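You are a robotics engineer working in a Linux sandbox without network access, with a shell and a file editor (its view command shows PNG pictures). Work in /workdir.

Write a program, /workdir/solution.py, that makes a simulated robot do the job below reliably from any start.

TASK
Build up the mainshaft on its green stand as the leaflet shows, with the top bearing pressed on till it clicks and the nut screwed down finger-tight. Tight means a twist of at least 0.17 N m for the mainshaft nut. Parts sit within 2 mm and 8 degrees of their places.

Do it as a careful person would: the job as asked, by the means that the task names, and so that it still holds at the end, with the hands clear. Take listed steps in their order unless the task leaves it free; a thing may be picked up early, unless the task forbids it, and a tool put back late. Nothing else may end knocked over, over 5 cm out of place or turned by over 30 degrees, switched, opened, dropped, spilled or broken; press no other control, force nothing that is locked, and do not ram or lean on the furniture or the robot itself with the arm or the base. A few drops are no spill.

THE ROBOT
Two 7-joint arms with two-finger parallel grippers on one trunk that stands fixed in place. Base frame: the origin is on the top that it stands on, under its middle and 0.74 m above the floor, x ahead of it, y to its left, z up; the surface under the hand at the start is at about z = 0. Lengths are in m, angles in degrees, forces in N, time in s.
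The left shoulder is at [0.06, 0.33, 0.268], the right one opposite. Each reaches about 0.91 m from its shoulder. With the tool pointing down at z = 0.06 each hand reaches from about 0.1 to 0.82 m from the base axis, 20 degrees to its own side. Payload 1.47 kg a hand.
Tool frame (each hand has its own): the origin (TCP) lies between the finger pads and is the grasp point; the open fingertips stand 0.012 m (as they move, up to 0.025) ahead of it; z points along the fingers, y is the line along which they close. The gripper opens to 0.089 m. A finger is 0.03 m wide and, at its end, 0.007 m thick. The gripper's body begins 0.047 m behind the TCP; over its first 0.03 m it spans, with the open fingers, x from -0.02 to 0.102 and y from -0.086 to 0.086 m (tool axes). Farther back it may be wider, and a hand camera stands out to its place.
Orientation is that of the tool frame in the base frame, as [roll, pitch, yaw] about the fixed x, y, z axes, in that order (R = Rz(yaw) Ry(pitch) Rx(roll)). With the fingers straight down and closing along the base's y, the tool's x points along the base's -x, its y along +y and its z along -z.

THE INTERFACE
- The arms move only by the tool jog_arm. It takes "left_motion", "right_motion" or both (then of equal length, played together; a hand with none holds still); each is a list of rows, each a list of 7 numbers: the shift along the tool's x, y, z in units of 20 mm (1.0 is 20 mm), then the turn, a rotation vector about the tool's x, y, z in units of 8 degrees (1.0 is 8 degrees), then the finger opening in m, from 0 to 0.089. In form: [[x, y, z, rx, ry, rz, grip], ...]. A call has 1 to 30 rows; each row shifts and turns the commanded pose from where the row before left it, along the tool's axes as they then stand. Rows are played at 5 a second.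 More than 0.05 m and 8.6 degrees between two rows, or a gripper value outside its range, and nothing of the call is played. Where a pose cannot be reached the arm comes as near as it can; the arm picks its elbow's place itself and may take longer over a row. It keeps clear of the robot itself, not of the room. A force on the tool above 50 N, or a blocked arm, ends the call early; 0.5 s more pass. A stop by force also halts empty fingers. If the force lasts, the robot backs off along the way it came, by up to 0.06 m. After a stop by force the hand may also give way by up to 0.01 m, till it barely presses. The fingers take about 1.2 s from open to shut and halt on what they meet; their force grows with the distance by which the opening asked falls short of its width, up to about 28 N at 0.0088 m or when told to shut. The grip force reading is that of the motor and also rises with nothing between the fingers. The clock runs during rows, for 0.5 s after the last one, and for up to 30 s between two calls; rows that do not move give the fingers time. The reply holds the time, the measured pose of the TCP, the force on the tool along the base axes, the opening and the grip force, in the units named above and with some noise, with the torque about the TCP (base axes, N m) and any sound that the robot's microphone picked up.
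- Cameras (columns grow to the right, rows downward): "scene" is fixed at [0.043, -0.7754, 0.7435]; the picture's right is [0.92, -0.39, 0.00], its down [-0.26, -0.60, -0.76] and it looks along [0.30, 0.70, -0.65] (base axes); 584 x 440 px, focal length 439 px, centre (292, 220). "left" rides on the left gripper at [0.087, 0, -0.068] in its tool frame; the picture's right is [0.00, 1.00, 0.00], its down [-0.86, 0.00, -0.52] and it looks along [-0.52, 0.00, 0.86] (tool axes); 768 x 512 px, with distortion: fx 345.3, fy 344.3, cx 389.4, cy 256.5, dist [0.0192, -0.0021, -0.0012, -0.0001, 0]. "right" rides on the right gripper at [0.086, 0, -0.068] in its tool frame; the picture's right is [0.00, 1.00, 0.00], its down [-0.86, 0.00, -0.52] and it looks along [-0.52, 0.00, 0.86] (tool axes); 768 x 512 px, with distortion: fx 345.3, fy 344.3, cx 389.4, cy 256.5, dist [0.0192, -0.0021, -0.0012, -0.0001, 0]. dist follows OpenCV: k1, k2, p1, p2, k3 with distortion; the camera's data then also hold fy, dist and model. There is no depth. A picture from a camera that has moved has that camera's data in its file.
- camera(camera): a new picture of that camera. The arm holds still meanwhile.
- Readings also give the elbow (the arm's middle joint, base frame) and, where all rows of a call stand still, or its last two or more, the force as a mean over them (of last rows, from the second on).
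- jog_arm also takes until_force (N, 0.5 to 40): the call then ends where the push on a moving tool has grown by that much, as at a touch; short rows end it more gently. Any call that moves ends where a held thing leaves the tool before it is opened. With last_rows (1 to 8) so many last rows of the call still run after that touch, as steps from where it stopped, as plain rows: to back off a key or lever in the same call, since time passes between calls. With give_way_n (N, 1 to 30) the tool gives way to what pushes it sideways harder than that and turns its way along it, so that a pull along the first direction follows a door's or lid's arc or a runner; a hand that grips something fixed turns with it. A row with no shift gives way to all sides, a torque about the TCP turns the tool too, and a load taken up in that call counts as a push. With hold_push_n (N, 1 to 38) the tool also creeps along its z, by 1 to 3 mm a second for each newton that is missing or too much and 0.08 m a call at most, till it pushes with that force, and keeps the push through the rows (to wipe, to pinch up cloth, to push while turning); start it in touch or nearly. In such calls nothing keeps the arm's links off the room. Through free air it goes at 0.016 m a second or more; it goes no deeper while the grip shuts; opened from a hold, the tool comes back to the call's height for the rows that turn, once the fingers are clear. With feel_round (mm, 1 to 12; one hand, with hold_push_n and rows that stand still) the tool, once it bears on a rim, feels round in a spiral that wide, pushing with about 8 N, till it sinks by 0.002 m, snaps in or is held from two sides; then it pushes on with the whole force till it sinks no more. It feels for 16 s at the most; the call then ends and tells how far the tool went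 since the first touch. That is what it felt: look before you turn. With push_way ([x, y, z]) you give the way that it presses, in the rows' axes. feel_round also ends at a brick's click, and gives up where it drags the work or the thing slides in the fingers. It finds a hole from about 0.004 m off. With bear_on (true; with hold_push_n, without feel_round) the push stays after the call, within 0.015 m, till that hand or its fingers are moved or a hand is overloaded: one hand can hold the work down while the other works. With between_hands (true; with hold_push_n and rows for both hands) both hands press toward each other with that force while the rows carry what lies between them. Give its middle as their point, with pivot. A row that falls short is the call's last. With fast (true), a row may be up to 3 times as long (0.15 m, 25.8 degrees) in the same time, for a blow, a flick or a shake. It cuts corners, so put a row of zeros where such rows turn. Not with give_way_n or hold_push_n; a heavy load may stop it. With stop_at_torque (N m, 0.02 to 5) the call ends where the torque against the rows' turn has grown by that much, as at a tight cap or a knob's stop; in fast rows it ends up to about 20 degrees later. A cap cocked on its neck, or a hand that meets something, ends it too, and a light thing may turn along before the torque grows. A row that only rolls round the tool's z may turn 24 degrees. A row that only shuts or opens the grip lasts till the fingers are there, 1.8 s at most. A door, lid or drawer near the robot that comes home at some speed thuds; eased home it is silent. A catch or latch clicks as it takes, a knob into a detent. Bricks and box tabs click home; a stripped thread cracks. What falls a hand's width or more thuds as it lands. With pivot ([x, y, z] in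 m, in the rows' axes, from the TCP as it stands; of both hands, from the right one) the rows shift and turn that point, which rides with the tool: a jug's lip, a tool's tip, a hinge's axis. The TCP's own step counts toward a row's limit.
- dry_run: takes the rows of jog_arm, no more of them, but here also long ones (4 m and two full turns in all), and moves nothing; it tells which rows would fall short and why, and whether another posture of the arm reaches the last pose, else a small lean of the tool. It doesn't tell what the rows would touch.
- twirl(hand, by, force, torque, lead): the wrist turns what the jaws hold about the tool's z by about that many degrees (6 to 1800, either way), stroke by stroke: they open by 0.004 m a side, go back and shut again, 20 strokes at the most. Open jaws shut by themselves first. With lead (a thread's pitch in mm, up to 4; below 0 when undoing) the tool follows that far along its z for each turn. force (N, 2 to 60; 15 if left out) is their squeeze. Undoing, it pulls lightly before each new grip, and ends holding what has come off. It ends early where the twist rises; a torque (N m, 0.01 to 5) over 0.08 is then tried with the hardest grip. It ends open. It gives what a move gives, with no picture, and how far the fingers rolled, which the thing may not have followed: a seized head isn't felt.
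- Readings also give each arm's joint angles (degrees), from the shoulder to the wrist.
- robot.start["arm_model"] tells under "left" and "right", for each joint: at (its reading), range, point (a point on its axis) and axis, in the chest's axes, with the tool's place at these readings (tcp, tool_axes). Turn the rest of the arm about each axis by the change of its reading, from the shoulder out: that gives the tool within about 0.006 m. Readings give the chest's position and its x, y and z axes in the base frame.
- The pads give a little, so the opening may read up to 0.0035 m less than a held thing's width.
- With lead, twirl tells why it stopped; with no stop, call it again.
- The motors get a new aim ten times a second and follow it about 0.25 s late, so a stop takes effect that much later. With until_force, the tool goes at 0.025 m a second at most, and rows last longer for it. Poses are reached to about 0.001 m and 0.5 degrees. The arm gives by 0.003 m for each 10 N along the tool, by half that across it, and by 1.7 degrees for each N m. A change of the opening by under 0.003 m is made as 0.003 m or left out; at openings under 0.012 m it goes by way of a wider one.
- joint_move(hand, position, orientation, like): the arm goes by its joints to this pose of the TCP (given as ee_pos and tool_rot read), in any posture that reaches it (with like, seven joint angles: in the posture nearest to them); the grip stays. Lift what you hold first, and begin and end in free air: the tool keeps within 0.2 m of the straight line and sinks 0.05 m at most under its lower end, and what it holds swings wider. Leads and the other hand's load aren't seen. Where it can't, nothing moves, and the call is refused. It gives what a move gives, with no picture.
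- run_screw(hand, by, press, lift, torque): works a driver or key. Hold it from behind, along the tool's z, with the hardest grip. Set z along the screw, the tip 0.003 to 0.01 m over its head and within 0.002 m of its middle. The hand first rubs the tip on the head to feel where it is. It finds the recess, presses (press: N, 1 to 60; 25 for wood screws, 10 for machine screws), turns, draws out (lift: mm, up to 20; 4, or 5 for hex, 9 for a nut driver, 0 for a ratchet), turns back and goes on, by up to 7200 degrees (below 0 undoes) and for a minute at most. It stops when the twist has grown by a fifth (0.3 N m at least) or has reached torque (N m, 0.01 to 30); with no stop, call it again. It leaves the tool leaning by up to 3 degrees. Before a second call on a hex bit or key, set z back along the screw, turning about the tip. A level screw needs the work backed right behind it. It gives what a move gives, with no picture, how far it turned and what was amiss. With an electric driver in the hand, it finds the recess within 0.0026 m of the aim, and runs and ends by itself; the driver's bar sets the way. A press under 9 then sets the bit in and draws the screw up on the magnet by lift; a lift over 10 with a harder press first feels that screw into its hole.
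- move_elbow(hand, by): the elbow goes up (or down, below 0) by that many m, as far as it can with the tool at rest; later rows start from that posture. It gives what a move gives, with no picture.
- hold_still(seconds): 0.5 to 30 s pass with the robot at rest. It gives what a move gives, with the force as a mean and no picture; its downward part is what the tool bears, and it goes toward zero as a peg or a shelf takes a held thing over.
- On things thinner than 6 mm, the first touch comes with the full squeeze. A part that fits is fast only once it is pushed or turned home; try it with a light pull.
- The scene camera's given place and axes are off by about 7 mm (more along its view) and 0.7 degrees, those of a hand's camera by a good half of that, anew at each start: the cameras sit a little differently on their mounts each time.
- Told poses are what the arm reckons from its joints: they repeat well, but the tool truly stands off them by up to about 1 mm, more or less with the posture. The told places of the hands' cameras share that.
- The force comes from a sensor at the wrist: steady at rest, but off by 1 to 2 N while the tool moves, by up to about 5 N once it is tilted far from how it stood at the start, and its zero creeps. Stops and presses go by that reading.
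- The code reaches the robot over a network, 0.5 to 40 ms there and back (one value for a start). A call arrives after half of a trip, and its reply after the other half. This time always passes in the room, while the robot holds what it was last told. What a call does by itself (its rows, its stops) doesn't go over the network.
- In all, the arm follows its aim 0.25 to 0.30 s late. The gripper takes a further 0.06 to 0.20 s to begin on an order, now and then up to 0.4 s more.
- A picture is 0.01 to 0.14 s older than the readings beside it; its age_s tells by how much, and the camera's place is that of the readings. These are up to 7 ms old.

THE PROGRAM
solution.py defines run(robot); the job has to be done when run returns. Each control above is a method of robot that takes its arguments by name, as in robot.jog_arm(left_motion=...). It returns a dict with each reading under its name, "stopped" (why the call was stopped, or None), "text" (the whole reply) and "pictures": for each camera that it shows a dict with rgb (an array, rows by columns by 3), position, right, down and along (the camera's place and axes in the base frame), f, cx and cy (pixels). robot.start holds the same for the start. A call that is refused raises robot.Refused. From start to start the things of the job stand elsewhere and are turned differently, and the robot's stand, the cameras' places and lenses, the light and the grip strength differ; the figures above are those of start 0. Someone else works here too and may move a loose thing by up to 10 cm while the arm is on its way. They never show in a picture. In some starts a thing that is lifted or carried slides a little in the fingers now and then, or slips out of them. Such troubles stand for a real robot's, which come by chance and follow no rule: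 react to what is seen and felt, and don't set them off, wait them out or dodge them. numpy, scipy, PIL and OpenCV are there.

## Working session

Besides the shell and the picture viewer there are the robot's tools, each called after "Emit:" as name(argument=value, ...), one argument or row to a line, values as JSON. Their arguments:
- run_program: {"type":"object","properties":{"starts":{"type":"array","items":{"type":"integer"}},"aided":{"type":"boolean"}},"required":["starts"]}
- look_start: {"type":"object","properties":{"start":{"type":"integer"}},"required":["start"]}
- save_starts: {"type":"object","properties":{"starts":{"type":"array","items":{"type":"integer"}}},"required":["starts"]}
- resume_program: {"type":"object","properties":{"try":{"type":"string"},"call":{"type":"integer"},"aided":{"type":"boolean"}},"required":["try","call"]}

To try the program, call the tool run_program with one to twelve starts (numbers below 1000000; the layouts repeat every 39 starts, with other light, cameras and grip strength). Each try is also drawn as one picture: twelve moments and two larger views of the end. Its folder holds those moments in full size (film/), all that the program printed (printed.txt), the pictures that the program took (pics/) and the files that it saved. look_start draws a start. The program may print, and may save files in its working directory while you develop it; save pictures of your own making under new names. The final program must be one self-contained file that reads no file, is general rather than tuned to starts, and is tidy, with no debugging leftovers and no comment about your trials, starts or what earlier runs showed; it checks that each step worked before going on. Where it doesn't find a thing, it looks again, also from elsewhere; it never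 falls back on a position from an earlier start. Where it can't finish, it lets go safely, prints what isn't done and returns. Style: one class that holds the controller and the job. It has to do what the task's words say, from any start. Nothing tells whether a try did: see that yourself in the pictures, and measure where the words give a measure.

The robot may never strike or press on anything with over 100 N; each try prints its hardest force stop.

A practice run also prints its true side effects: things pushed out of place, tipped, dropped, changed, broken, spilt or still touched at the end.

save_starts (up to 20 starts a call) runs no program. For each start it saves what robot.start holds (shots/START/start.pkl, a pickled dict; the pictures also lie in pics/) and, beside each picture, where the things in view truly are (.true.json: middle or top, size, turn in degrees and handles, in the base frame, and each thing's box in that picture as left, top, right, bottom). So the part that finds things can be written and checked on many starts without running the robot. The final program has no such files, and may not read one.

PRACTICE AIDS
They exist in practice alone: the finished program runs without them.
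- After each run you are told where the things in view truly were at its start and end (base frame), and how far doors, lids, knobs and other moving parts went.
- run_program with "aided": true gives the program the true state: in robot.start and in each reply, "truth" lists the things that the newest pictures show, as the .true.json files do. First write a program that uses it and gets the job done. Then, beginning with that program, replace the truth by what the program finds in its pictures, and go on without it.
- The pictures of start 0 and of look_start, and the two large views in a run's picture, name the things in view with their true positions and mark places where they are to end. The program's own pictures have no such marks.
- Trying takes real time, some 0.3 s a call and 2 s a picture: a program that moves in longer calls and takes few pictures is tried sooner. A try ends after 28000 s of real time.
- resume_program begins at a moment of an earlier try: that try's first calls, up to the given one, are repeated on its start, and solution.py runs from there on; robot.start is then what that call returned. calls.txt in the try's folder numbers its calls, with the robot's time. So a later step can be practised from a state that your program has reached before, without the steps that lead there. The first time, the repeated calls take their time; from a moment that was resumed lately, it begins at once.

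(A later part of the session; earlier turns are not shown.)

View /workdir/m.png

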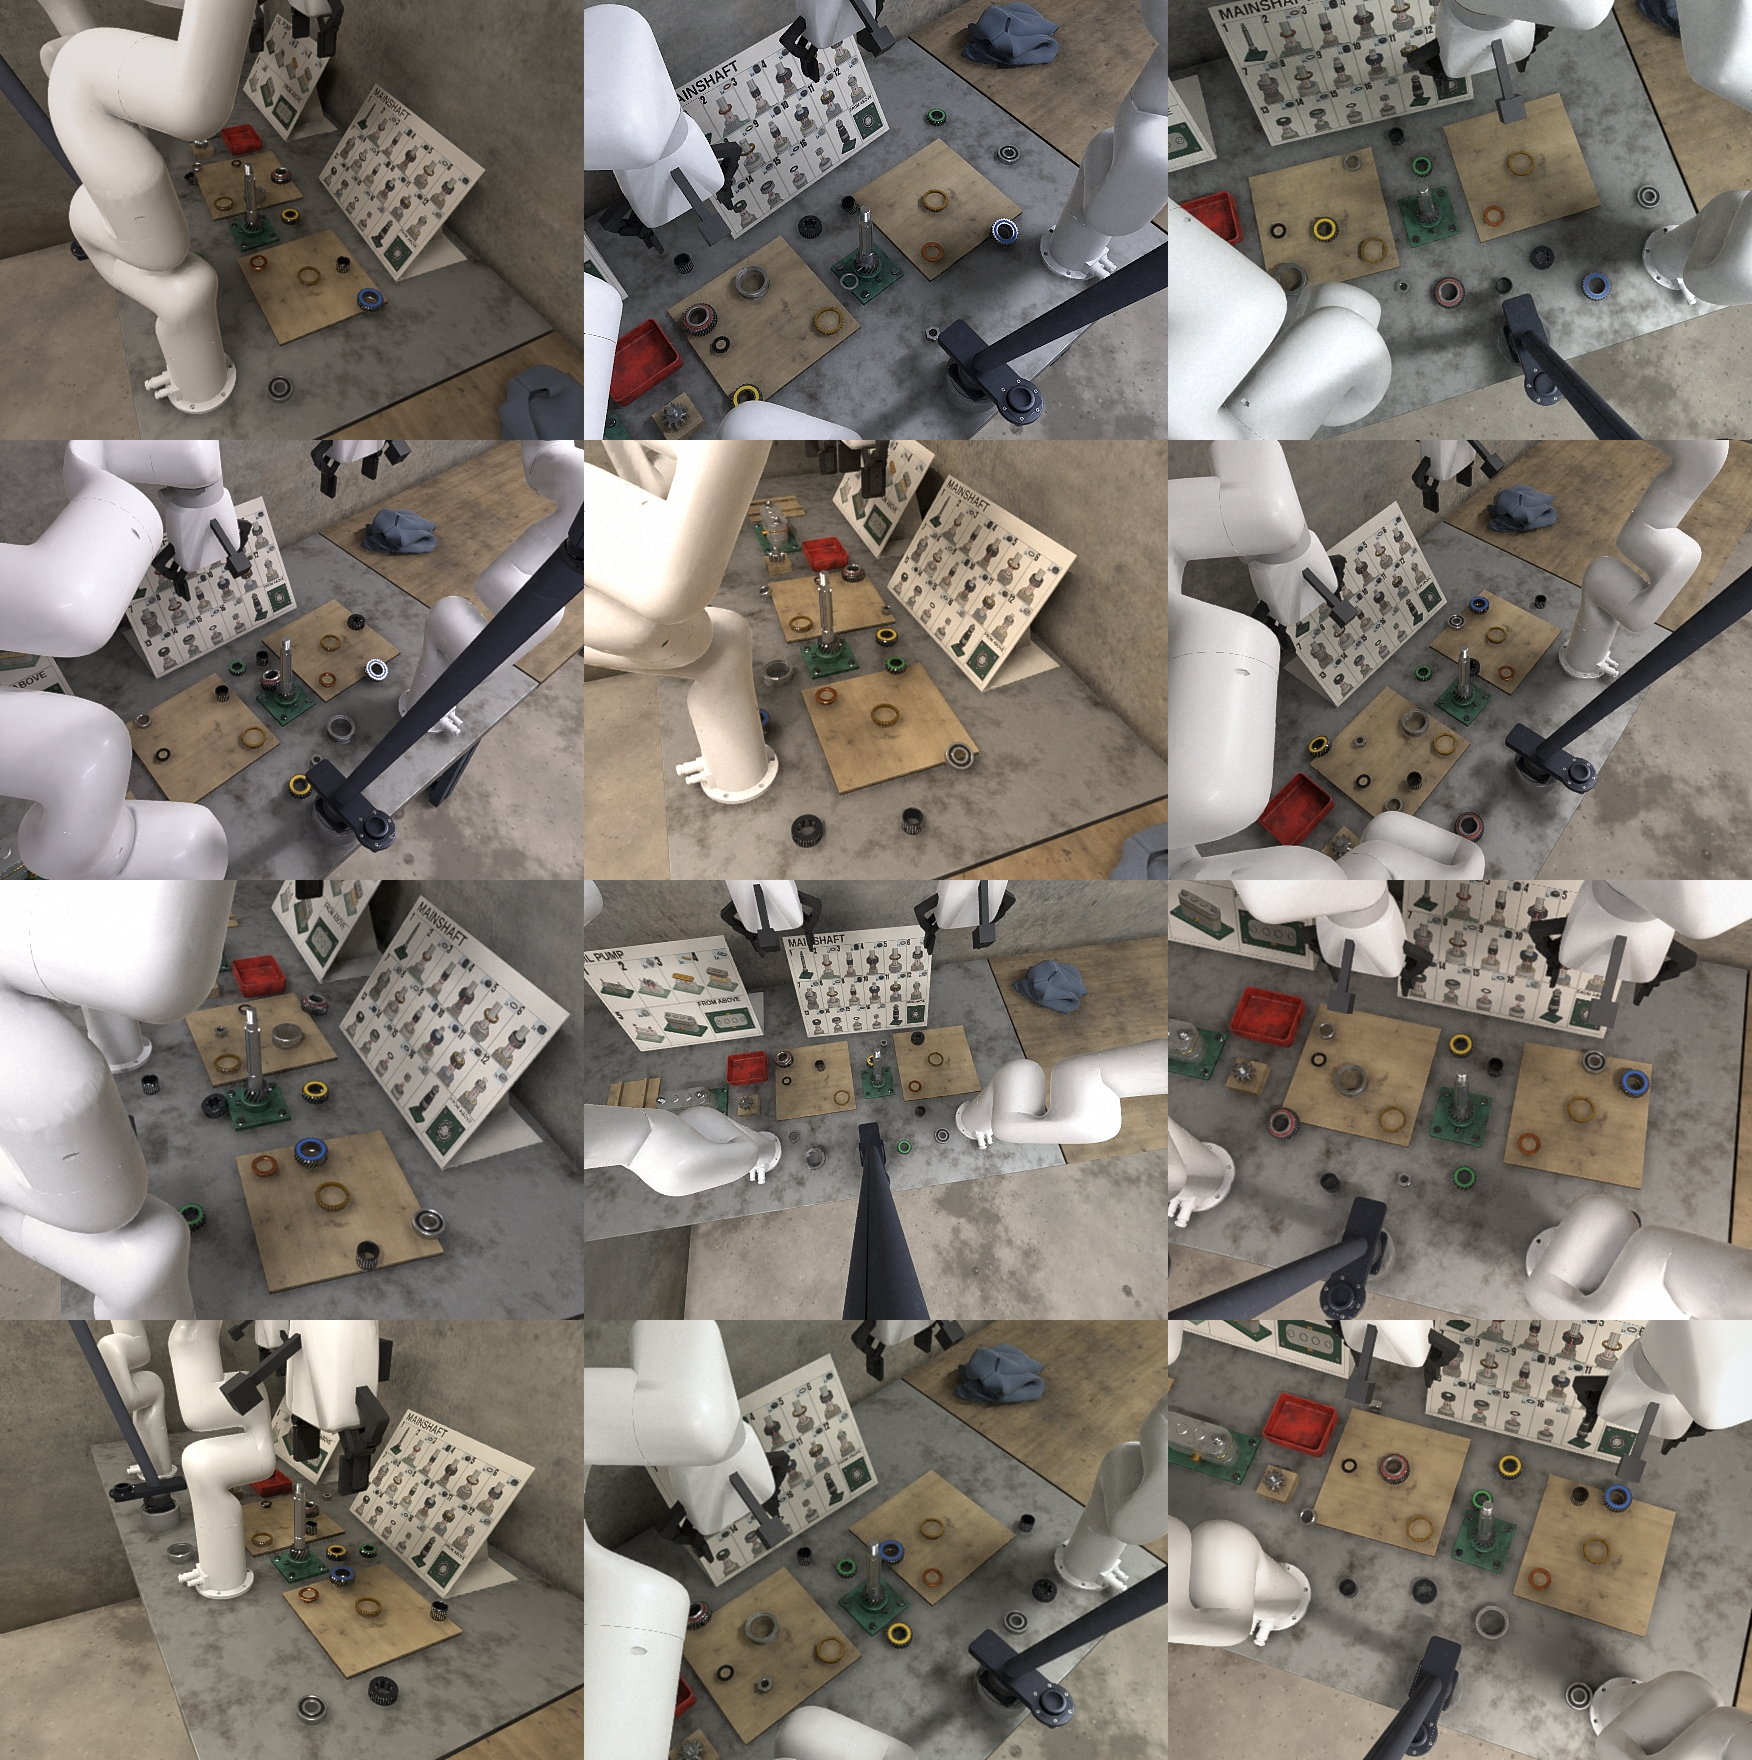

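```bash
cd /workdir; cat > t_list.py <<'E'
import json,sys,pickle,collections
import numpy as np
A=collections.defaultdict(list)
for s in range(40):
    T={}
    for c in ['scene','left','right']:
        for t in json.load(open(f'shots/{s}/pics/000_{c}.true.json'))['things']:
            T[(t['name'],tuple(t['centre']))]=t
    d=pickle.load(open(f'shots/{s}/start.pkl','rb'))
    print(s,len(T),d['left_ee_pos'],d['right_ee_pos'],d['chest position'],d['arm_model']['left']['point'][0],d['pictures']['scene']['position'], d['pictures']['left']['f'],[ (t['name'][:6],t['tilt']) for t in T.values() if t['tilt']])
    for k,t in T.items(): A[t['name']].append((s,t))
for n,l in A.items():
    c=np.array([t['centre'] for s,t in l])
    print(n,len(l),c.min(0),c.max(0),set(tuple(t['size']) for s,t in l), sum(t['tilt']>0 for s,t in l))
E
python3 t_list.py
```

```text
0 13 [0.3539, 0.1676, 0.4124] [0.3793, -0.0961, 0.4896] [0.0001, -0.0001, 0.2679] [0.06, 0.33, 0.0] [ 0.043  -0.7754  0.7435] 345.3 [('needle', 20)]
1 16 [0.2987, 0.2535, 0.403] [0.3884, -0.0458, 0.4266] [-0.0001, -0.0, 0.2681] [0.06, 0.33, 0.0] [-0.157   0.3364  1.0039] 345.3 [('needle', 21), ('blue-r', 17)]
2 16 [0.3642, 0.4824, 0.4661] [0.3203, -0.0023, 0.4886] [-0.0002, -0.0002, 0.268] [0.06, 0.33, 0.0] [-4.0000e-04  1.1830e-01  1.1462e+00] 345.3 []
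3 15 [0.3192, 0.0288, 0.4005] [0.2993, -0.2533, 0.4858] [0.0001, -0.0, 0.268] [0.06, 0.33, 0.0] [-0.2435  0.3322  0.91  ] 345.3 [('red-ri', 17), ('blue-r', 22)]
4 16 [0.3193, 0.0287, 0.3679] [0.302, -0.2489, 0.4346] [-0.0, -0.0, 0.2681] [0.06, 0.33, 0.0] [ 0.0703 -0.9215  0.7011] 345.3 [('distan', 19), ('mainsh', 23)]
5 16 [0.3457, 0.1847, 0.4219] [0.3553, -0.1648, 0.4548] [0.0, 0.0002, 0.268] [0.06, 0.33, 0.0] [-0.1068  0.4169  0.9405] 345.3 [('yellow', 19)]
6 14 [0.3121, 0.2367, 0.4517] [0.3203, -0.0041, 0.4554] [-0.0001, 0.0, 0.2682] [0.06, 0.33, 0.0] [ 0.1105 -0.682   0.722 ] 345.3 [('red-ri', 11), ('synchr', 14)]
7 16 [0.3764, 0.1085, 0.4073] [0.3257, -0.2168, 0.4112] [0.0, 0.0, 0.268] [0.06, 0.33, 0.0] [-0.1035 -0.0088  0.7734] 345.3 [('yellow', 13)]
8 16 [0.3189, 0.0352, 0.3685] [0.3033, -0.2483, 0.4824] [0.0, 0.0002, 0.268] [0.06, 0.33, 0.0] [-0.1021 -0.1768  1.0697] 345.3 [('red-ri', 14)]
9 16 [0.3189, -0.0289, 0.3678] [0.0678, -0.7306, 0.4122] [0.0002, 0.0, 0.2681] [0.06, 0.33, 0.0] [-0.1643 -1.1295  0.5942] 345.3 []
10 16 [0.2952, 0.2561, 0.4198] [0.3801, -0.0932, 0.4483] [0.0, -0.0, 0.268] [0.06, 0.33, 0.0] [-0.1276  0.4071  0.9793] 345.3 [('red-ri', 13)]
11 16 [0.3585, 0.1583, 0.4091] [0.3604, -0.1521, 0.4117] [0.0, 0.0002, 0.2679] [0.06, 0.33, 0.0] [-0.0307 -0.0609  1.0869] 345.3 [('distan', 22), ('mainsh', 90)]
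12 15 [0.3431, 0.1888, 0.4685] [0.3769, -0.1049, 0.4407] [0.0001, -0.0001, 0.268] [0.06, 0.33, 0.0] [-0.3704  0.4747  0.8004] 345.3 [('synchr', 22), ('blue-r', 15), ('distan', 25)]
13 16 [0.3833, 0.0802, 0.4292] [0.34, -0.1937, 0.4786] [0.0002, -0.0001, 0.2681] [0.06, 0.33, 0.0] [0.0574 0.1431 1.1098] 345.3 []
14 16 [0.397, 0.4619, 0.3994] [0.317, 0.047, 0.4117] [0.0, -0.0001, 0.2679] [0.06, 0.33, 0.0] [-0.0421  0.9658  0.4018] 345.3 [('green-', 23)]
15 15 [0.386, 0.0679, 0.4659] [0.3221, -0.2221, 0.4648] [-0.0002, 0.0, 0.2679] [0.06, 0.33, 0.0] [0.0783 0.718  0.517 ] 345.3 [('synchr', 22)]
16 16 [0.385, 0.0722, 0.4202] [0.3104, -0.2389, 0.4403] [0.0002, 0.0002, 0.268] [0.06, 0.33, 0.0] [-0.0658  0.0371  1.1608] 345.3 [('synchr', 18)]
17 16 [0.3214, 0.2236, 0.4386] [0.3753, -0.1114, 0.4082] [0.0001, 0.0, 0.268] [0.06, 0.33, 0.0] [-0.1793  0.4783  0.8746] 345.3 [('needle', 90), ('mainsh', 19)]
18 13 [0.3839, 0.0764, 0.4555] [0.329, -0.213, 0.4491] [0.0001, -0.0001, 0.2681] [0.06, 0.33, 0.0] [-0.0119 -1.0251  0.4277] 345.3 [('needle', 20)]
19 16 [0.3745, 0.1123, 0.4401] [0.3443, -0.1871, 0.4888] [-0.0001, 0.0002, 0.2681] [0.06, 0.33, 0.0] [-0.1949  0.3536  0.9404] 345.3 [('synchr', 22), ('green-', 20)]
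20 16 [0.3454, 0.1842, 0.4174] [0.3831, -0.0787, 0.4505] [-0.0002, 0.0, 0.2679] [0.06, 0.33, 0.0] [0.0603 0.8243 0.5011] 345.3 []
21 16 [0.3762, 0.4744, 0.4701] [0.3917, -0.0032, 0.4055] [-0.0, 0.0001, 0.268] [0.06, 0.33, 0.0] [-0.2357  0.0225  1.4754] 345.3 []
22 16 [0.3179, -0.0404, 0.368] [0.1867, -0.7099, 0.4748] [0.0002, 0.0, 0.2678] [0.06, 0.33, 0.0] [-0.1553  0.2557  0.9329] 345.3 [('distan', 20)]
23 16 [0.363, 0.1473, 0.4359] [0.3705, -0.1269, 0.4209] [-0.0001, 0.0, 0.268] [0.06, 0.33, 0.0] [-0.2509  0.3219  0.8897] 345.3 []
24 16 [0.3907, 0.3808, 0.4014] [0.3204, 0.0046, 0.4604] [0.0, -0.0, 0.268] [0.06, 0.33, 0.0] [ 0.1452 -0.7877  0.5137] 345.3 [('needle', 25)]
25 16 [0.3592, 0.2926, 0.4132] [0.3835, -0.08, 0.4587] [-0.0001, 0.0001, 0.2681] [0.06, 0.33, 0.0] [-0.0317  0.1004  1.0987] 345.3 [('yellow', 13), ('green-', 16)]
26 16 [0.3933, 0.2447, 0.4607] [0.3834, -0.0797, 0.4597] [0.0001, -0.0, 0.2679] [0.06, 0.33, 0.0] [-0.0305 -0.1575  1.1054] 345.3 [('needle', 22), ('needle', 26)]
27 15 [0.3286, 0.2131, 0.4794] [0.3852, -0.0704, 0.4616] [0.0, 0.0001, 0.2678] [0.06, 0.33, 0.0] [-0.2082  0.3311  0.9195] 345.3 [('groove', 13), ('distan', 20)]
28 15 [0.3199, -0.0156, 0.4713] [0.0683, -0.7296, 0.4322] [-0.0001, 0.0002, 0.2679] [0.06, 0.33, 0.0] [-0.2323  0.3688  0.8034] 345.3 [('blue-r', 15)]
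29 16 [0.3516, 0.4607, 0.4303] [0.3205, 0.0018, 0.4905] [-0.0001, 0.0001, 0.2681] [0.06, 0.33, 0.0] [-0.3276 -0.4248  0.7324] 345.3 [('distan', 30)]
30 16 [0.3204, 0.2251, 0.412] [0.385, -0.0718, 0.3884] [-0.0, -0.0001, 0.2681] [0.06, 0.33, 0.0] [-0.2432  0.4511  0.9202] 345.3 [('needle', 21), ('blue-r', 19)]
31 16 [0.3843, 0.0729, 0.4846] [0.3409, -0.1926, 0.3979] [-0.0001, 0.0002, 0.268] [0.06, 0.33, 0.0] [-0.1836  0.2464  0.9363] 345.3 [('distan', 26), ('green-', 24)]
32 16 [0.3394, 0.1955, 0.4037] [0.3768, -0.1054, 0.4073] [0.0001, -0.0001, 0.2679] [0.06, 0.33, 0.0] [-0.2846 -0.3869  0.8922] 345.3 []
33 16 [0.3195, -0.023, 0.4919] [0.0681, -0.7302, 0.4757] [-0.0001, -0.0002, 0.2678] [0.06, 0.33, 0.0] [ 0.0074 -0.4695  1.1525] 345.3 []
34 16 [0.3196, -0.0261, 0.3677] [0.0683, -0.7302, 0.4169] [-0.0001, -0.0001, 0.268] [0.06, 0.33, 0.0] [ 0.0207 -1.1885  0.7468] 345.3 [('distan', 24)]
35 16 [0.3393, 0.1948, 0.4303] [0.3797, -0.0965, 0.453] [0.0, 0.0, 0.268] [0.06, 0.33, 0.0] [-0.0415  0.1065  1.1062] 345.3 [('needle', 20)]
36 16 [0.351, 0.1742, 0.4464] [0.3732, -0.1182, 0.4851] [0.0, -0.0002, 0.268] [0.06, 0.33, 0.0] [-0.086   0.4196  0.9692] 345.3 []
37 16 [0.3828, 0.0825, 0.4376] [0.2948, -0.2578, 0.4968] [0.0, 0.0001, 0.268] [0.06, 0.33, 0.0] [0.054  0.1014 1.1506] 345.3 []
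38 16 [0.3856, 0.0676, 0.4371] [0.2988, -0.2539, 0.4191] [-0.0001, 0.0, 0.2679] [0.06, 0.33, 0.0] [-0.086   0.2948  0.9618] 345.3 [('needle', 21), ('mainsh', 16)]
39 15 [0.3569, 0.1609, 0.4641] [0.369, -0.1314, 0.3958] [-0.0001, 0.0002, 0.2681] [0.06, 0.33, 0.0] [0.1043 0.7256 0.6998] 345.3 [('needle', 20)]
copper thrust ring 40 [ 0.147 -0.536  0.019] [ 0.264 -0.009  0.019] {(0.042, 0.042, 0.004)} 0
needle bearing 77 [ 0.055 -0.706  0.013] [0.513 0.469 0.022] {(0.031, 0.031, 0.026)} 11
red-ringed gear 39 [ 0.044 -0.377  0.013] [0.484 0.436 0.022] {(0.057, 0.057, 0.026)} 4
brass synchro ring 80 [ 0.179 -0.626  0.02 ] [0.345 0.229 0.02 ] {(0.05, 0.05, 0.006)} 0
grooved shift sleeve 40 [ 0.    -0.478  0.012] [0.431 0.383 0.021] {(0.06, 0.06, 0.024)} 1
blue-ringed gear 38 [ 0.053 -0.709  0.013] [0.441 0.003 0.022] {(0.052, 0.052, 0.025)} 5
yellow-ringed gear 39 [ 0.049 -0.349  0.009] [0.438 0.339 0.018] {(0.047, 0.047, 0.017)} 3
distance sleeve 38 [ 0.093 -0.274  0.006] [0.463 0.401 0.016] {(0.034, 0.034, 0.012)} 8
black lock washer 40 [ 0.249 -0.12   0.019] [0.346 0.397 0.019] {(0.031, 0.031, 0.003)} 0
mainshaft bearing 36 [ 0.026 -0.711  0.007] [0.483 0.031 0.016] {(0.047, 0.047, 0.014)} 3
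left gear board 12 [0.275 0.009 0.009] [0.343 0.258 0.009] {(0.25, 0.25, 0.017)} 0
synchro hub 38 [ 0.075 -0.804  0.009] [0.44  0.111 0.018] {(0.045, 0.045, 0.018)} 5
green-ringed gear 39 [ 0.01  -0.509  0.008] [0.482 0.139 0.017] {(0.04, 0.04, 0.015)} 4
mainshaft nut 38 [ 0.093 -0.277  0.007] [0.479 0.325 0.016] {(0.024, 0.028, 0.013)} 1
pump gear 4 [0.26  0.01  0.036] [0.26  0.51  0.036] {(0.042, 0.04, 0.056)} 0
flange nut 7 [0.24  0.124 0.082] [0.29  0.624 0.082] {(0.021, 0.021, 0.012)} 0
mainshaft leaflet 15 [ 0.524 -0.16   0.133] [0.619 0.067 0.133] {(0.42, 0.193, 0.265)} 0
right gear board 5 [ 0.276 -0.337  0.009] [ 0.339 -0.195  0.009] {(0.25, 0.25, 0.017)} 0
red scrap tin 1 [0.39  0.515 0.018] [0.39  0.515 0.018] {(0.12, 0.1, 0.035)} 0
```

Emit:
look_start(
  start=8,
)

```text
time: 0.0
left_ee_pos: [0.3189, 0.0352, 0.3685]
left_tool_rot: [180.0, 0.0, -180.0]
left_force: [0.0, 0.0, 0.0]
left_torque: [0.0, 0.0, 0.0]
left_gripper_width: 0.0887
left_grasp_force: 0.0
left_joint angles: [43.4, -16.2, 4.4, 110.6, 1.2, 85.6, -132.5]
left_elbow: [0.034, 0.3492, 0.5641]
right_ee_pos: [0.3033, -0.2483, 0.4824]
right_tool_rot: [180.0, 0.0, -180.0]
right_force: [0.0, 0.0, 0.0]
right_torque: [0.0, 0.0, 0.0]
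right_gripper_width: 0.0887
right_grasp_force: 0.0
right_joint angles: [68.5, -39.7, -24.0, 102.7, -16.4, 113.6, -137.0]
right_elbow: [0.0249, -0.4779, 0.5238]
chest position: [0.0, 0.0002, 0.268]
chest axes: [[1.0, 0.0, 0.0], [0.0, 1.0, 0.0], [0.0, 0.0, 1.0]]
pictures: runs/003_start8/pics/000_scene.png, runs/003_start8/pics/000_right.png, runs/003_start8/pics/000_left.png
```

View /workdir/runs/003_start8/pics/000_left.png

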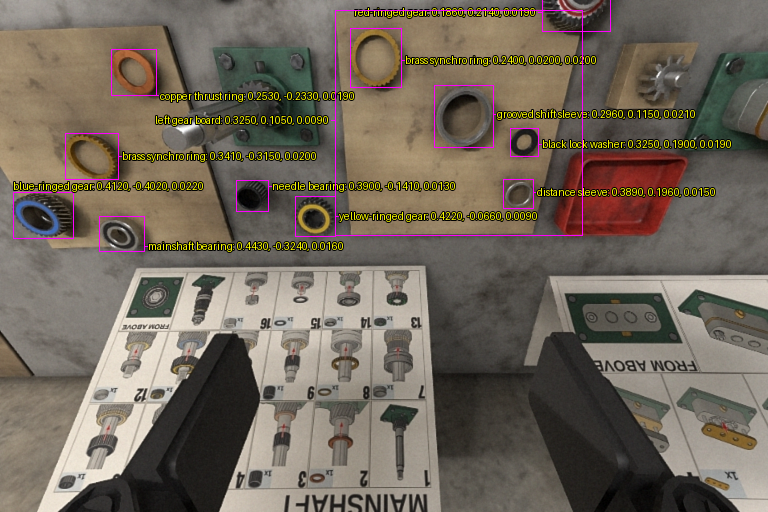

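```bash
cd /workdir; python3 - <<'E'
import json
for s in [11,17,9,33,14]:
    T={}
    for c in ['scene','left','right']:
        for t in json.load(open(f'shots/{s}/pics/000_{c}.true.json'))['things']:
            T[(t['name'],tuple(t['centre']))]=t
    print('start',s,len(T))
    for k,t in sorted(T.items()):
        print('   ',t['name'],t['centre'],t['yaw'],t['tilt'],t['foot_top_z'])
E
python3 -c "
from PIL import Image
ims=[Image.open(f'shots/{s}/pics/000_scene.png') for s in [9,33,34,22,28,14,17,11,21]]
W,H=ims[0].size
m=Image.new('RGB',(W*3,H*3))
for i,im in enumerate(ims): m.paste(im,((i%3)*W,(i//3)*H))
m.save('m.png')
"
```

```text
start 11 16
    black lock washer [0.339, 0.293, 0.019] 55.0 0 [0.017, 0.02]
    blue-ringed gear [0.434, -0.214, 0.022] 67.0 0 [0.009, 0.034]
    brass synchro ring [0.261, 0.12, 0.02] -55.0 0 [0.017, 0.023]
    brass synchro ring [0.325, -0.205, 0.02] -24.0 0 [0.017, 0.023]
    copper thrust ring [0.24, -0.12, 0.019] -90.0 0 [0.017, 0.021]
    distance sleeve [0.219, 0.33, 0.012] 151.0 22 [-0.002, 0.026]
    green-ringed gear [0.356, 0.028, 0.008] -61.0 0 [0.0, 0.015]
    grooved shift sleeve [0.136, -0.061, 0.012] 33.0 0 [0.0, 0.024]
    left gear board [0.342, 0.209, 0.009] -88.0 0 [0.0, 0.017]
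    mainshaft bearing [0.063, -0.243, 0.007] -80.0 0 [0.0, 0.014]
    mainshaft nut [0.479, 0.292, 0.012] -78.0 90 [-0.006, 0.03]
    needle bearing [0.113, 0.207, 0.013] 123.0 0 [0.0, 0.026]
    needle bearing [0.417, -0.146, 0.022] 111.0 0 [0.009, 0.035]
    red-ringed gear [0.36, 0.208, 0.022] -120.0 0 [0.009, 0.035]
    synchro hub [0.153, 0.073, 0.009] 47.0 0 [0.0, 0.018]
    yellow-ringed gear [0.438, -0.002, 0.009] -35.0 0 [0.0, 0.017]
start 17 16
    black lock washer [0.333, 0.283, 0.019] 53.0 0 [0.017, 0.02]
    blue-ringed gear [0.441, -0.211, 0.022] 26.0 0 [0.009, 0.034]
    brass synchro ring [0.247, 0.113, 0.02] -57.0 0 [0.017, 0.023]
    brass synchro ring [0.325, -0.205, 0.02] -24.0 0 [0.017, 0.023]
    copper thrust ring [0.24, -0.12, 0.019] -90.0 0 [0.017, 0.021]
    distance sleeve [0.42, 0.289, 0.015] -98.0 0 [0.009, 0.021]
    green-ringed gear [0.417, -0.329, 0.017] 160.0 0 [0.009, 0.024]
    grooved shift sleeve [0.155, 0.064, 0.012] -76.0 0 [0.0, 0.024]
    mainshaft bearing [0.193, -0.218, 0.014] 175.0 19 [-0.001, 0.029]
    mainshaft nut [0.46, -0.044, 0.007] -154.0 0 [0.0, 0.013]
    needle bearing [0.357, -0.363, 0.015] 177.0 90 [-0.004, 0.034]
    needle bearing [0.437, 0.199, 0.022] 70.0 0 [0.009, 0.035]
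    red-ringed gear [0.386, 0.019, 0.013] -18.0 0 [0.0, 0.026]
    right gear board [0.325, -0.205, 0.009] -90.0 0 [0.0, 0.017]
    synchro hub [0.089, -0.065, 0.009] 68.0 0 [0.0, 0.018]
    yellow-ringed gear [0.212, 0.216, 0.018] 80.0 0 [0.009, 0.026]
start 9 16
    black lock washer [0.275, -0.06, 0.019] 53.0 0 [0.017, 0.02]
    blue-ringed gear [0.277, -0.455, 0.022] 1.0 0 [0.009, 0.034]
    brass synchro ring [0.19, -0.23, 0.02] -57.0 0 [0.017, 0.023]
    brass synchro ring [0.275, -0.555, 0.02] -24.0 0 [0.017, 0.023]
    copper thrust ring [0.19, -0.47, 0.019] -90.0 0 [0.017, 0.021]
    distance sleeve [0.191, -0.025, 0.015] -137.0 0 [0.009, 0.021]
    flange nut [0.24, 0.174, 0.082] -90.0 0 [0.076, 0.088]
    green-ringed gear [0.4, -0.373, 0.008] -174.0 0 [0.0, 0.015]
    grooved shift sleeve [0.0, -0.195, 0.012] -107.0 0 [0.0, 0.024]
    mainshaft bearing [0.068, -0.711, 0.007] -100.0 0 [0.0, 0.014]
    mainshaft nut [0.458, -0.076, 0.007] -72.0 0 [0.0, 0.013]
    needle bearing [0.318, -0.24, 0.022] -85.0 0 [0.009, 0.035]
    needle bearing [0.386, -0.628, 0.022] -82.0 0 [0.009, 0.035]
    red-ringed gear [0.36, -0.145, 0.022] -68.0 0 [0.009, 0.035]
    synchro hub [0.186, -0.73, 0.009] 0.0 0 [0.0, 0.018]
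    yellow-ringed gear [0.327, -0.349, 0.009] 92.0 0 [0.0, 0.017]
start 33 16
    black lock washer [0.249, -0.12, 0.019] 58.0 0 [0.017, 0.02]
    blue-ringed gear [0.12, -0.709, 0.013] 147.0 0 [0.0, 0.025]
    brass synchro ring [0.179, -0.297, 0.02] -52.0 0 [0.017, 0.023]
    brass synchro ring [0.325, -0.605, 0.02] -24.0 0 [0.017, 0.023]
    copper thrust ring [0.24, -0.52, 0.019] -90.0 0 [0.017, 0.021]
    distance sleeve [0.444, -0.274, 0.006] 174.0 0 [0.0, 0.012]
    flange nut [0.29, 0.124, 0.082] -90.0 0 [0.076, 0.088]
    green-ringed gear [0.437, -0.434, 0.008] -97.0 0 [0.0, 0.015]
    grooved shift sleeve [0.109, -0.478, 0.012] -45.0 0 [0.0, 0.024]
    mainshaft bearing [0.141, -0.609, 0.007] 72.0 0 [0.0, 0.014]
    mainshaft nut [0.355, -0.159, 0.016] -149.0 0 [0.009, 0.022]
    needle bearing [0.318, -0.706, 0.022] 32.0 0 [0.009, 0.035]
    needle bearing [0.377, -0.424, 0.013] 114.0 0 [0.0, 0.026]
    red-ringed gear [0.16, -0.135, 0.022] -106.0 0 [0.009, 0.035]
    synchro hub [0.202, -0.804, 0.009] 25.0 0 [0.0, 0.018]
    yellow-ringed gear [0.306, -0.246, 0.018] 96.0 0 [0.009, 0.026]
start 14 16
    black lock washer [0.321, 0.397, 0.019] 52.0 0 [0.017, 0.02]
    brass synchro ring [0.232, 0.229, 0.02] -58.0 0 [0.017, 0.023]
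    brass synchro ring [0.34, -0.091, 0.02] -22.0 0 [0.017, 0.023]
    copper thrust ring [0.252, -0.009, 0.019] -88.0 0 [0.017, 0.021]
    distance sleeve [0.441, 0.388, 0.015] 104.0 0 [0.009, 0.021]
    flange nut [0.29, 0.624, 0.082] -90.0 0 [0.076, 0.088]
    green-ringed gear [0.432, -0.219, 0.014] -9.0 23 [-0.002, 0.031]
    grooved shift sleeve [0.369, 0.142, 0.012] 55.0 0 [0.0, 0.024]
    mainshaft bearing [0.428, -0.009, 0.016] 63.0 0 [0.009, 0.023]
    mainshaft nut [0.453, 0.095, 0.007] -120.0 0 [0.0, 0.013]
    needle bearing [0.123, 0.469, 0.013] -6.0 0 [0.0, 0.026]
    needle bearing [0.173, -0.097, 0.013] 41.0 0 [0.0, 0.026]
    pump gear [0.26, 0.51, 0.036] -90.0 0 [0.008, 0.064]
    red scrap tin [0.39, 0.515, 0.018] -90.0 0 [0.0, 0.035]
    red-ringed gear [0.395, 0.268, 0.022] 125.0 0 [0.009, 0.035]
    yellow-ringed gear [0.216, 0.334, 0.018] -27.0 0 [0.009, 0.026]
```

View /workdir/m.png

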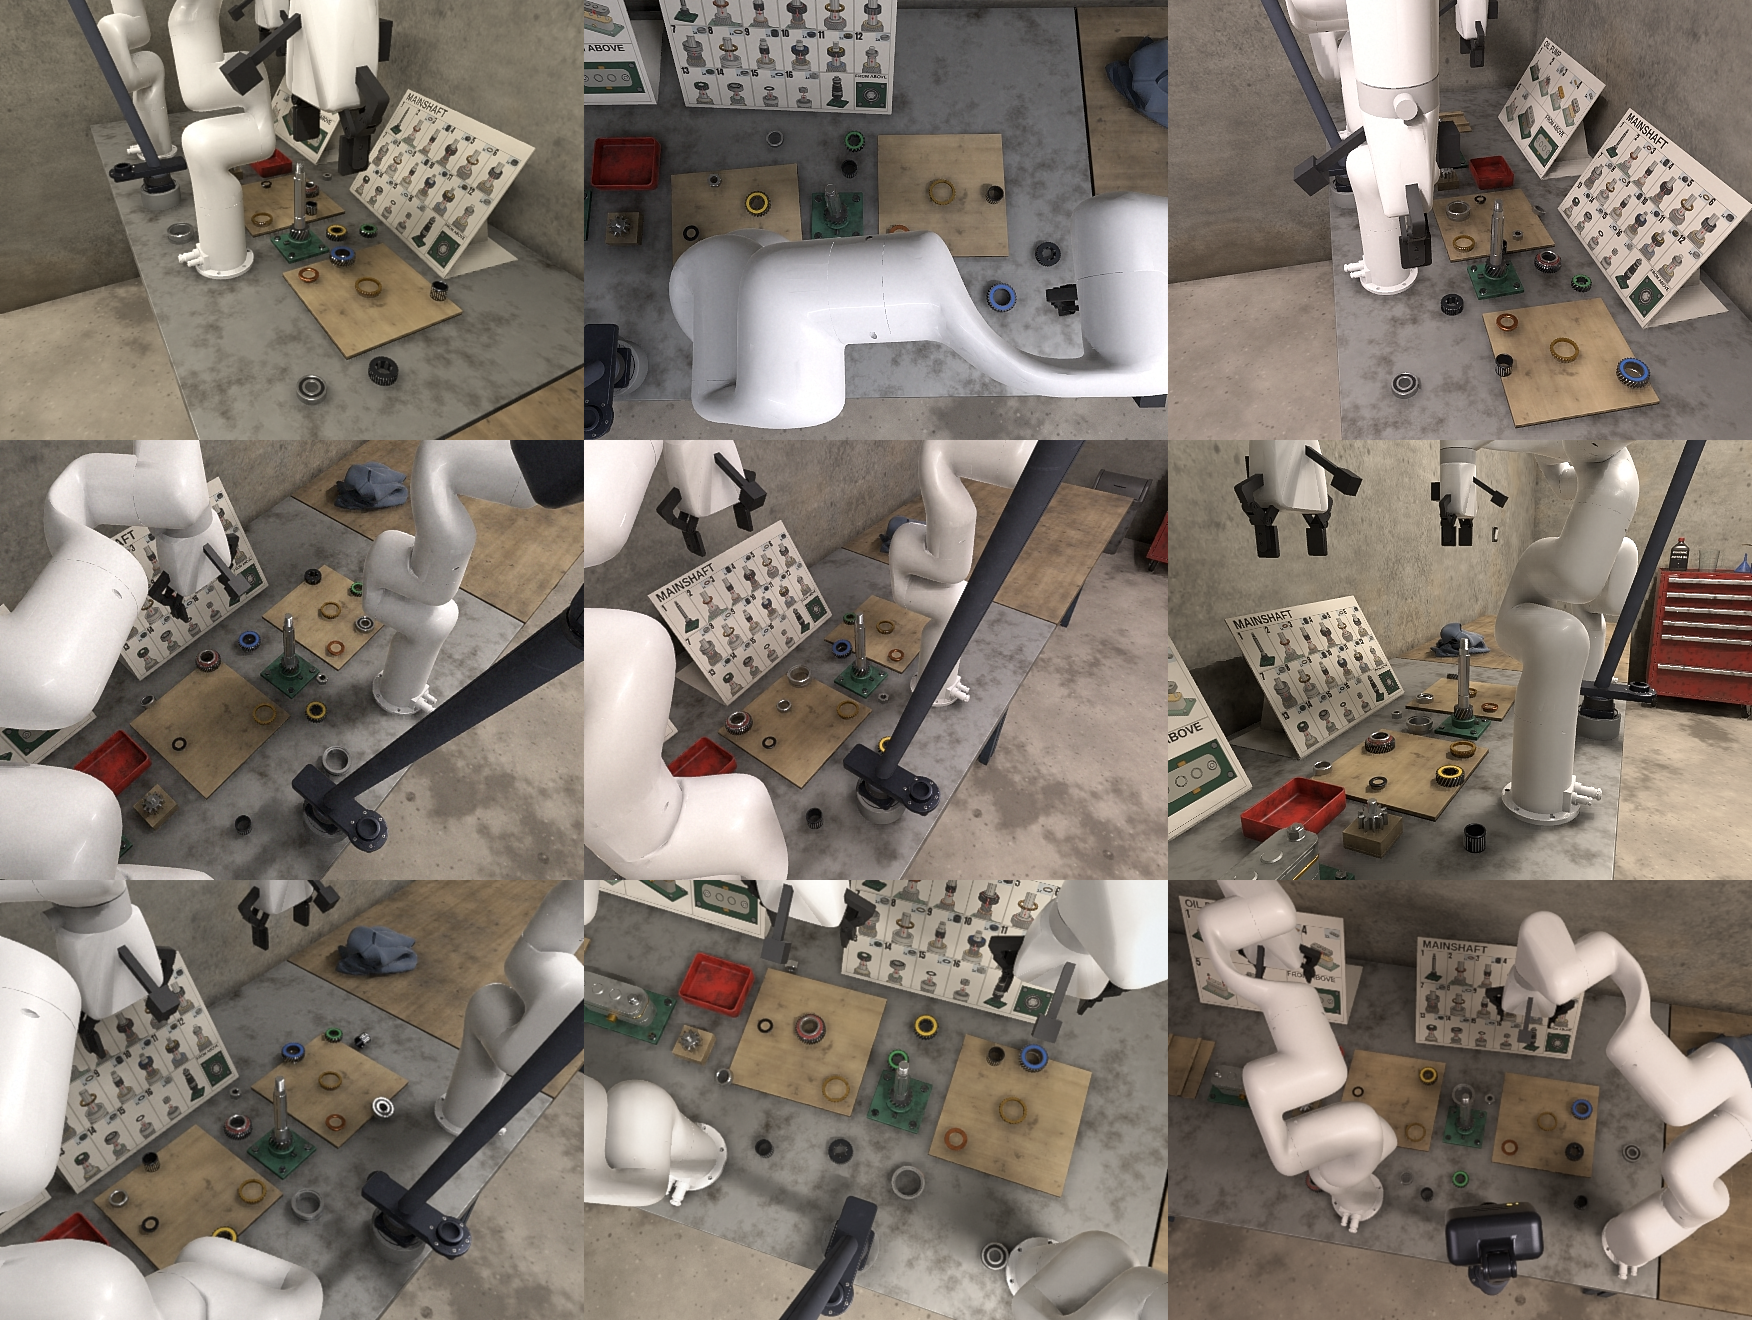

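```bash
mkdir -p /workdir/dev; cd /workdir; cat > dev/base.py <<'E'
import numpy as np, cv2, pickle, os, time
from scipy.spatial.transform import Rotation as Rot

def rpy(a): return Rot.from_euler('xyz', a, degrees=True).as_matrix()
def down(yaw=0.0, pitch=0.0, roll=0.0):
    # yaw 0: camera on the robot's side, pitch>0 swings fingers forward
    return Rot.from_euler('z', yaw, degrees=True).as_matrix() @ Rot.from_euler('y', -pitch, degrees=True).as_matrix() @ Rot.from_euler('x', roll, degrees=True).as_matrix() @ np.diag([-1.,1,-1])

class B:
    def __init__(s, robot):
        s.r = robot; s.last = robot.start; s.n=0
        s.cmd = {h:(np.array(s.last[h+'_ee_pos']), rpy(s.last[h+'_tool_rot'])) for h in ('left','right')}
        s.grip = {h:min(0.089,s.last[h+'_gripper_width']) for h in ('left','right')}
        s.log=[]
    def pose(s,h): return np.array(s.last[h+'_ee_pos']), rpy(s.last[h+'_tool_rot'])
    def rows(s,h,p,R,grip=None,step=0.045,ang=8.0,frm=None):
        p0,R0 = frm if frm is not None else s.pose(h)
        if grip is None: grip=s.grip[h]
        rv=Rot.from_matrix(R0.T@R).as_rotvec()
        n=int(max(1,np.ceil(np.linalg.norm(p-p0)/step),np.ceil(np.degrees(np.linalg.norm(rv))/ang)))
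        out=[];Rc=R0
        for i in range(n):
            out.append(list(Rc.T@(p-p0)/n/0.02)+list(np.degrees(rv)/n/8)+[grip])
            Rc=Rc@Rot.from_rotvec(rv/n).as_matrix()
        return [[float(x) for x in r] for r in out]
    def jog(s,h,rows,**k):
        s.last=s.r.jog_arm(**{h+'_motion':rows},**k); s.grip[h]=rows[-1][6]
        return s.last
    def go(s,h,p,R,grip=None,step=0.045,**k):
        p=np.array(p,float)
        rows=s.rows(h,p,R,grip,step)
        for i in range(0,len(rows),30):
            s.jog(h,rows[i:i+30],**k)
        q,Q=s.pose(h)
        print('go',h,p.round(4),'err',((q-p)*1000).round(1),round(np.degrees(np.linalg.norm(Rot.from_matrix(Q.T@R).as_rotvec())),2),'t',s.last['time'],'stop',s.last['stopped'],'F',s.last[h+'_force'],'w',s.last[h+'_gripper_width'],s.last[h+'_joint angles'])
        return s.last
    def cam(s,c):
        r=s.r.camera(camera=c); s.log.append(r); return r
    def save(s,name='log.pkl'):
        pickle.dump(s.log,open(name,'wb'))
E
cat > dev/e1.py <<'E'
def run(robot):
    b=B(robot)
    print(os.getcwd(), os.listdir('.'), os.path.exists('/workdir/dev'))
    print(robot.start.keys()); print(robot.start.get('truth'))
    print([a for a in dir(robot) if not a.startswith('_')])
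    r=b.go('left',[0.3,0.35,0.4],down())
    print(r['text']); print(r.keys(), r['pictures'].keys())
    for y in (0.12,0.0,-0.12):
        for z,x in ((0.30,0.52),(0.2,0.47)):
            b.go('right',[x,y,z],down(0,0))
            r=b.cam('right')
    print(r['text']); print(r.keys())
    b.go('right',[0.4,0,0.33],down(0,0))
    b.go('right',[0.285,0,0.33],down(0,0))
    r=b.cam('right'); print(r.get('truth'))
    b.go('right',[0.285,0,0.26],down(0,0))
    r=b.cam('right'); print(r.get('truth'))
    b.save()
E
cat dev/base.py dev/e1.py > solution.py
```

```text
(no output)
```

Emit:
run_program(
  starts=[0],
  aided=true,
)

```text
start 0: the program ran to its end; ended at 15 s after 18 calls; force stops 0; side effects: none; picture: runs/004_start0/film.png
truly, at the start (base frame, m): copper thrust ring middle [0.252, -0.112, 0.019], turned -89.0 degrees; needle bearing middle [0.191, 0.269, 0.017], turned 4.0 degrees; red-ringed gear middle [0.428, 0.178, 0.022], turned -147.0 degrees; brass synchro ring middle [0.243, 0.124, 0.02], turned -59.0 degrees; grooved shift sleeve middle [0.328, 0.121, 0.021], turned -37.0 degrees; brass synchro ring middle [0.339, -0.195, 0.02], turned -23.0 degrees; needle bearing middle [0.422, -0.198, 0.022], turned 7.0 degrees; blue-ringed gear middle [0.423, -0.311, 0.022], turned -160.0 degrees; yellow-ringed gear middle [0.386, 0.015, 0.009], turned 166.0 degrees; distance sleeve middle [0.221, 0.32, 0.015], turned 159.0 degrees; black lock washer middle [0.332, 0.291, 0.019], turned 51.0 degrees; mainshaft bearing middle [0.182, -0.405, 0.007], turned -74.0 degrees; left gear board middle [0.33, 0.206, 0.009], turned -92.0 degrees
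truly, at the end (base frame, m): copper thrust ring middle [0.252, -0.112, 0.019], turned -89.0 degrees; needle bearing middle [0.191, 0.269, 0.017], turned 4.0 degrees; red-ringed gear middle [0.428, 0.178, 0.022], turned -147.0 degrees; brass synchro ring middle [0.243, 0.124, 0.02], turned -59.0 degrees; grooved shift sleeve middle [0.328, 0.121, 0.021], turned -37.0 degrees; brass synchro ring middle [0.339, -0.195, 0.02], turned -23.0 degrees; needle bearing middle [0.422, -0.198, 0.022], turned 7.0 degrees; blue-ringed gear middle [0.423, -0.311, 0.022], turned -160.0 degrees; yellow-ringed gear middle [0.386, 0.015, 0.009], turned 166.0 degrees; distance sleeve middle [0.221, 0.32, 0.015], turned 159.0 degrees; black lock washer middle [0.332, 0.291, 0.019], turned 51.0 degrees; mainshaft bearing middle [0.182, -0.405, 0.007], turned -74.0 degrees; right gear board middle [0.339, -0.195, 0.009], turned -89.0 degrees; left gear board middle [0.33, 0.206, 0.009], turned -92.0 degrees; flange nut middle [0.29, 0.524, 0.082], turned -90.0 degrees; pump gear middle [0.26, 0.41, 0.036], turned -90.0 degrees
 right [0.285 0.    0.26 ] err [0.9 0.5 1.1] 0.14 t 15.5 stop None F [-0.3, -0.1, -0.3] w 0.0888 [41.5, -14.8, 12.9, 126.5, 3.6, 68.1, -127.5]
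[{'name': 'copper thrust ring', 'centre': [0.252, -0.112, 0.019], 'size': [0.042, 0.042, 0.004], 'yaw': -89.0, 'tilt': 0, 'foot_top_z': [0.017, 0.021]}, {'name': 'needle bearing', 'centre': [0.191, 0.269, 0.017], 'size': [0.031, 0.031, 0.026], 'yaw': 4.0, 'tilt': 20, 'foot_top_z': [-0.001, 0.035]}, {'name': 'red-ringed gear', 'centre': [0.428, 0.178, 0.022], 'size': [0.057, 0.057, 0.026], 'yaw': -147.0, 'tilt': 0, 'foot_top_z': [0.009, 0.035]}, {'name': 'brass synchro ring', 'centre': [0.243, 0.124, 0.02], 'size': [0.05, 0.05, 0.006], 'yaw': -59.0, 'tilt': 0, 'foot_top_z': [0.017, 0.023]}, {'name': 'grooved shift sleeve', 'centre': [0.328, 0.121, 0.021], 'size': [0.06, 0.06, 0.024], 'yaw': -37.0, 'tilt': 0, 'foot_top_z': [0.009, 0.033]}, {'name': 'brass synchro ring', 'centre': [0.339, -0.195, 0.02], 'size': [0.05, 0.05, 0.006], 'yaw': -23.0, 'tilt': 0, 'foot_top_z': [0.017, 0.023]}, {'name': 'needle bearing', 'centre': [0.422, -0.198, 0.022], 'size': [0.031, 0.031, 0.026], 'yaw': 7.0, 'tilt': 0, 'foot_top_z': [0.009, 0.035]}, {'name': 'blue-ringed gear', 'centre': [0.423, -0.311, 0.022], 'size': [0.052, 0.052, 0.025], 'yaw': -160.0, 'tilt': 0, 'foot_top_z': [0.009, 0.034]}, {'name': 'yellow-ringed gear', 'centre': [0.386, 0.015, 0.009], 'size': [0.047, 0.047, 0.017], 'yaw': 166.0, 'tilt': 0, 'foot_top_z': [0.0, 0.017]}, {'name': 'distance sleeve', 'centre': [0.221, 0.32, 0.015], 'size': [0.034, 0.034, 0.012], 'yaw': 159.0, 'tilt': 0, 'foot_top_z': [0.009, 0.021]}, {'name': 'black lock washer', 'centre': [0.332, 0.291, 0.019], 'size': [0.031, 0.031, 0.003], 'yaw': 51.0, 'tilt': 0, 'foot_top_z': [0.017, 0.02]}, {'name': 'mainshaft bearing', 'centre': [0.182, -0.405, 0.007], 'size': [0.047, 0.047, 0.014], 'yaw': -74.0, 'tilt': 0, 'foot_top_z': [0.0, 0.014]}, {'name': 'right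 gear board', 'centre': [0.339, -0.195, 0.009], 'size': [0.25, 0.25, 0.017], 'yaw': -89.0, 'tilt': 0, 'foot_top_z': [0.0, 0.017]}, {'name': 'left gear board', 'centre': [0.33, 0.206, 0.009], 'size': [0.25, 0.25, 0.017], 'yaw': -92.0, 'tilt': 0, 'foot_top_z': [0.0, 0.017]}, {'name': 'flange nut', 'centre': [0.29, 0.524, 0.082], 'size': [0.021, 0.021, 0.012], 'yaw': -90.0, 'tilt': 0, 'foot_top_z': [0.076, 0.088]}, {'name': 'pump gear', 'centre': [0.26, 0.41, 0.036], 'size': [0.042, 0.04, 0.056], 'yaw': -90.0, 'tilt': 0, 'foot_top_z': [0.008, 0.064]}]
```

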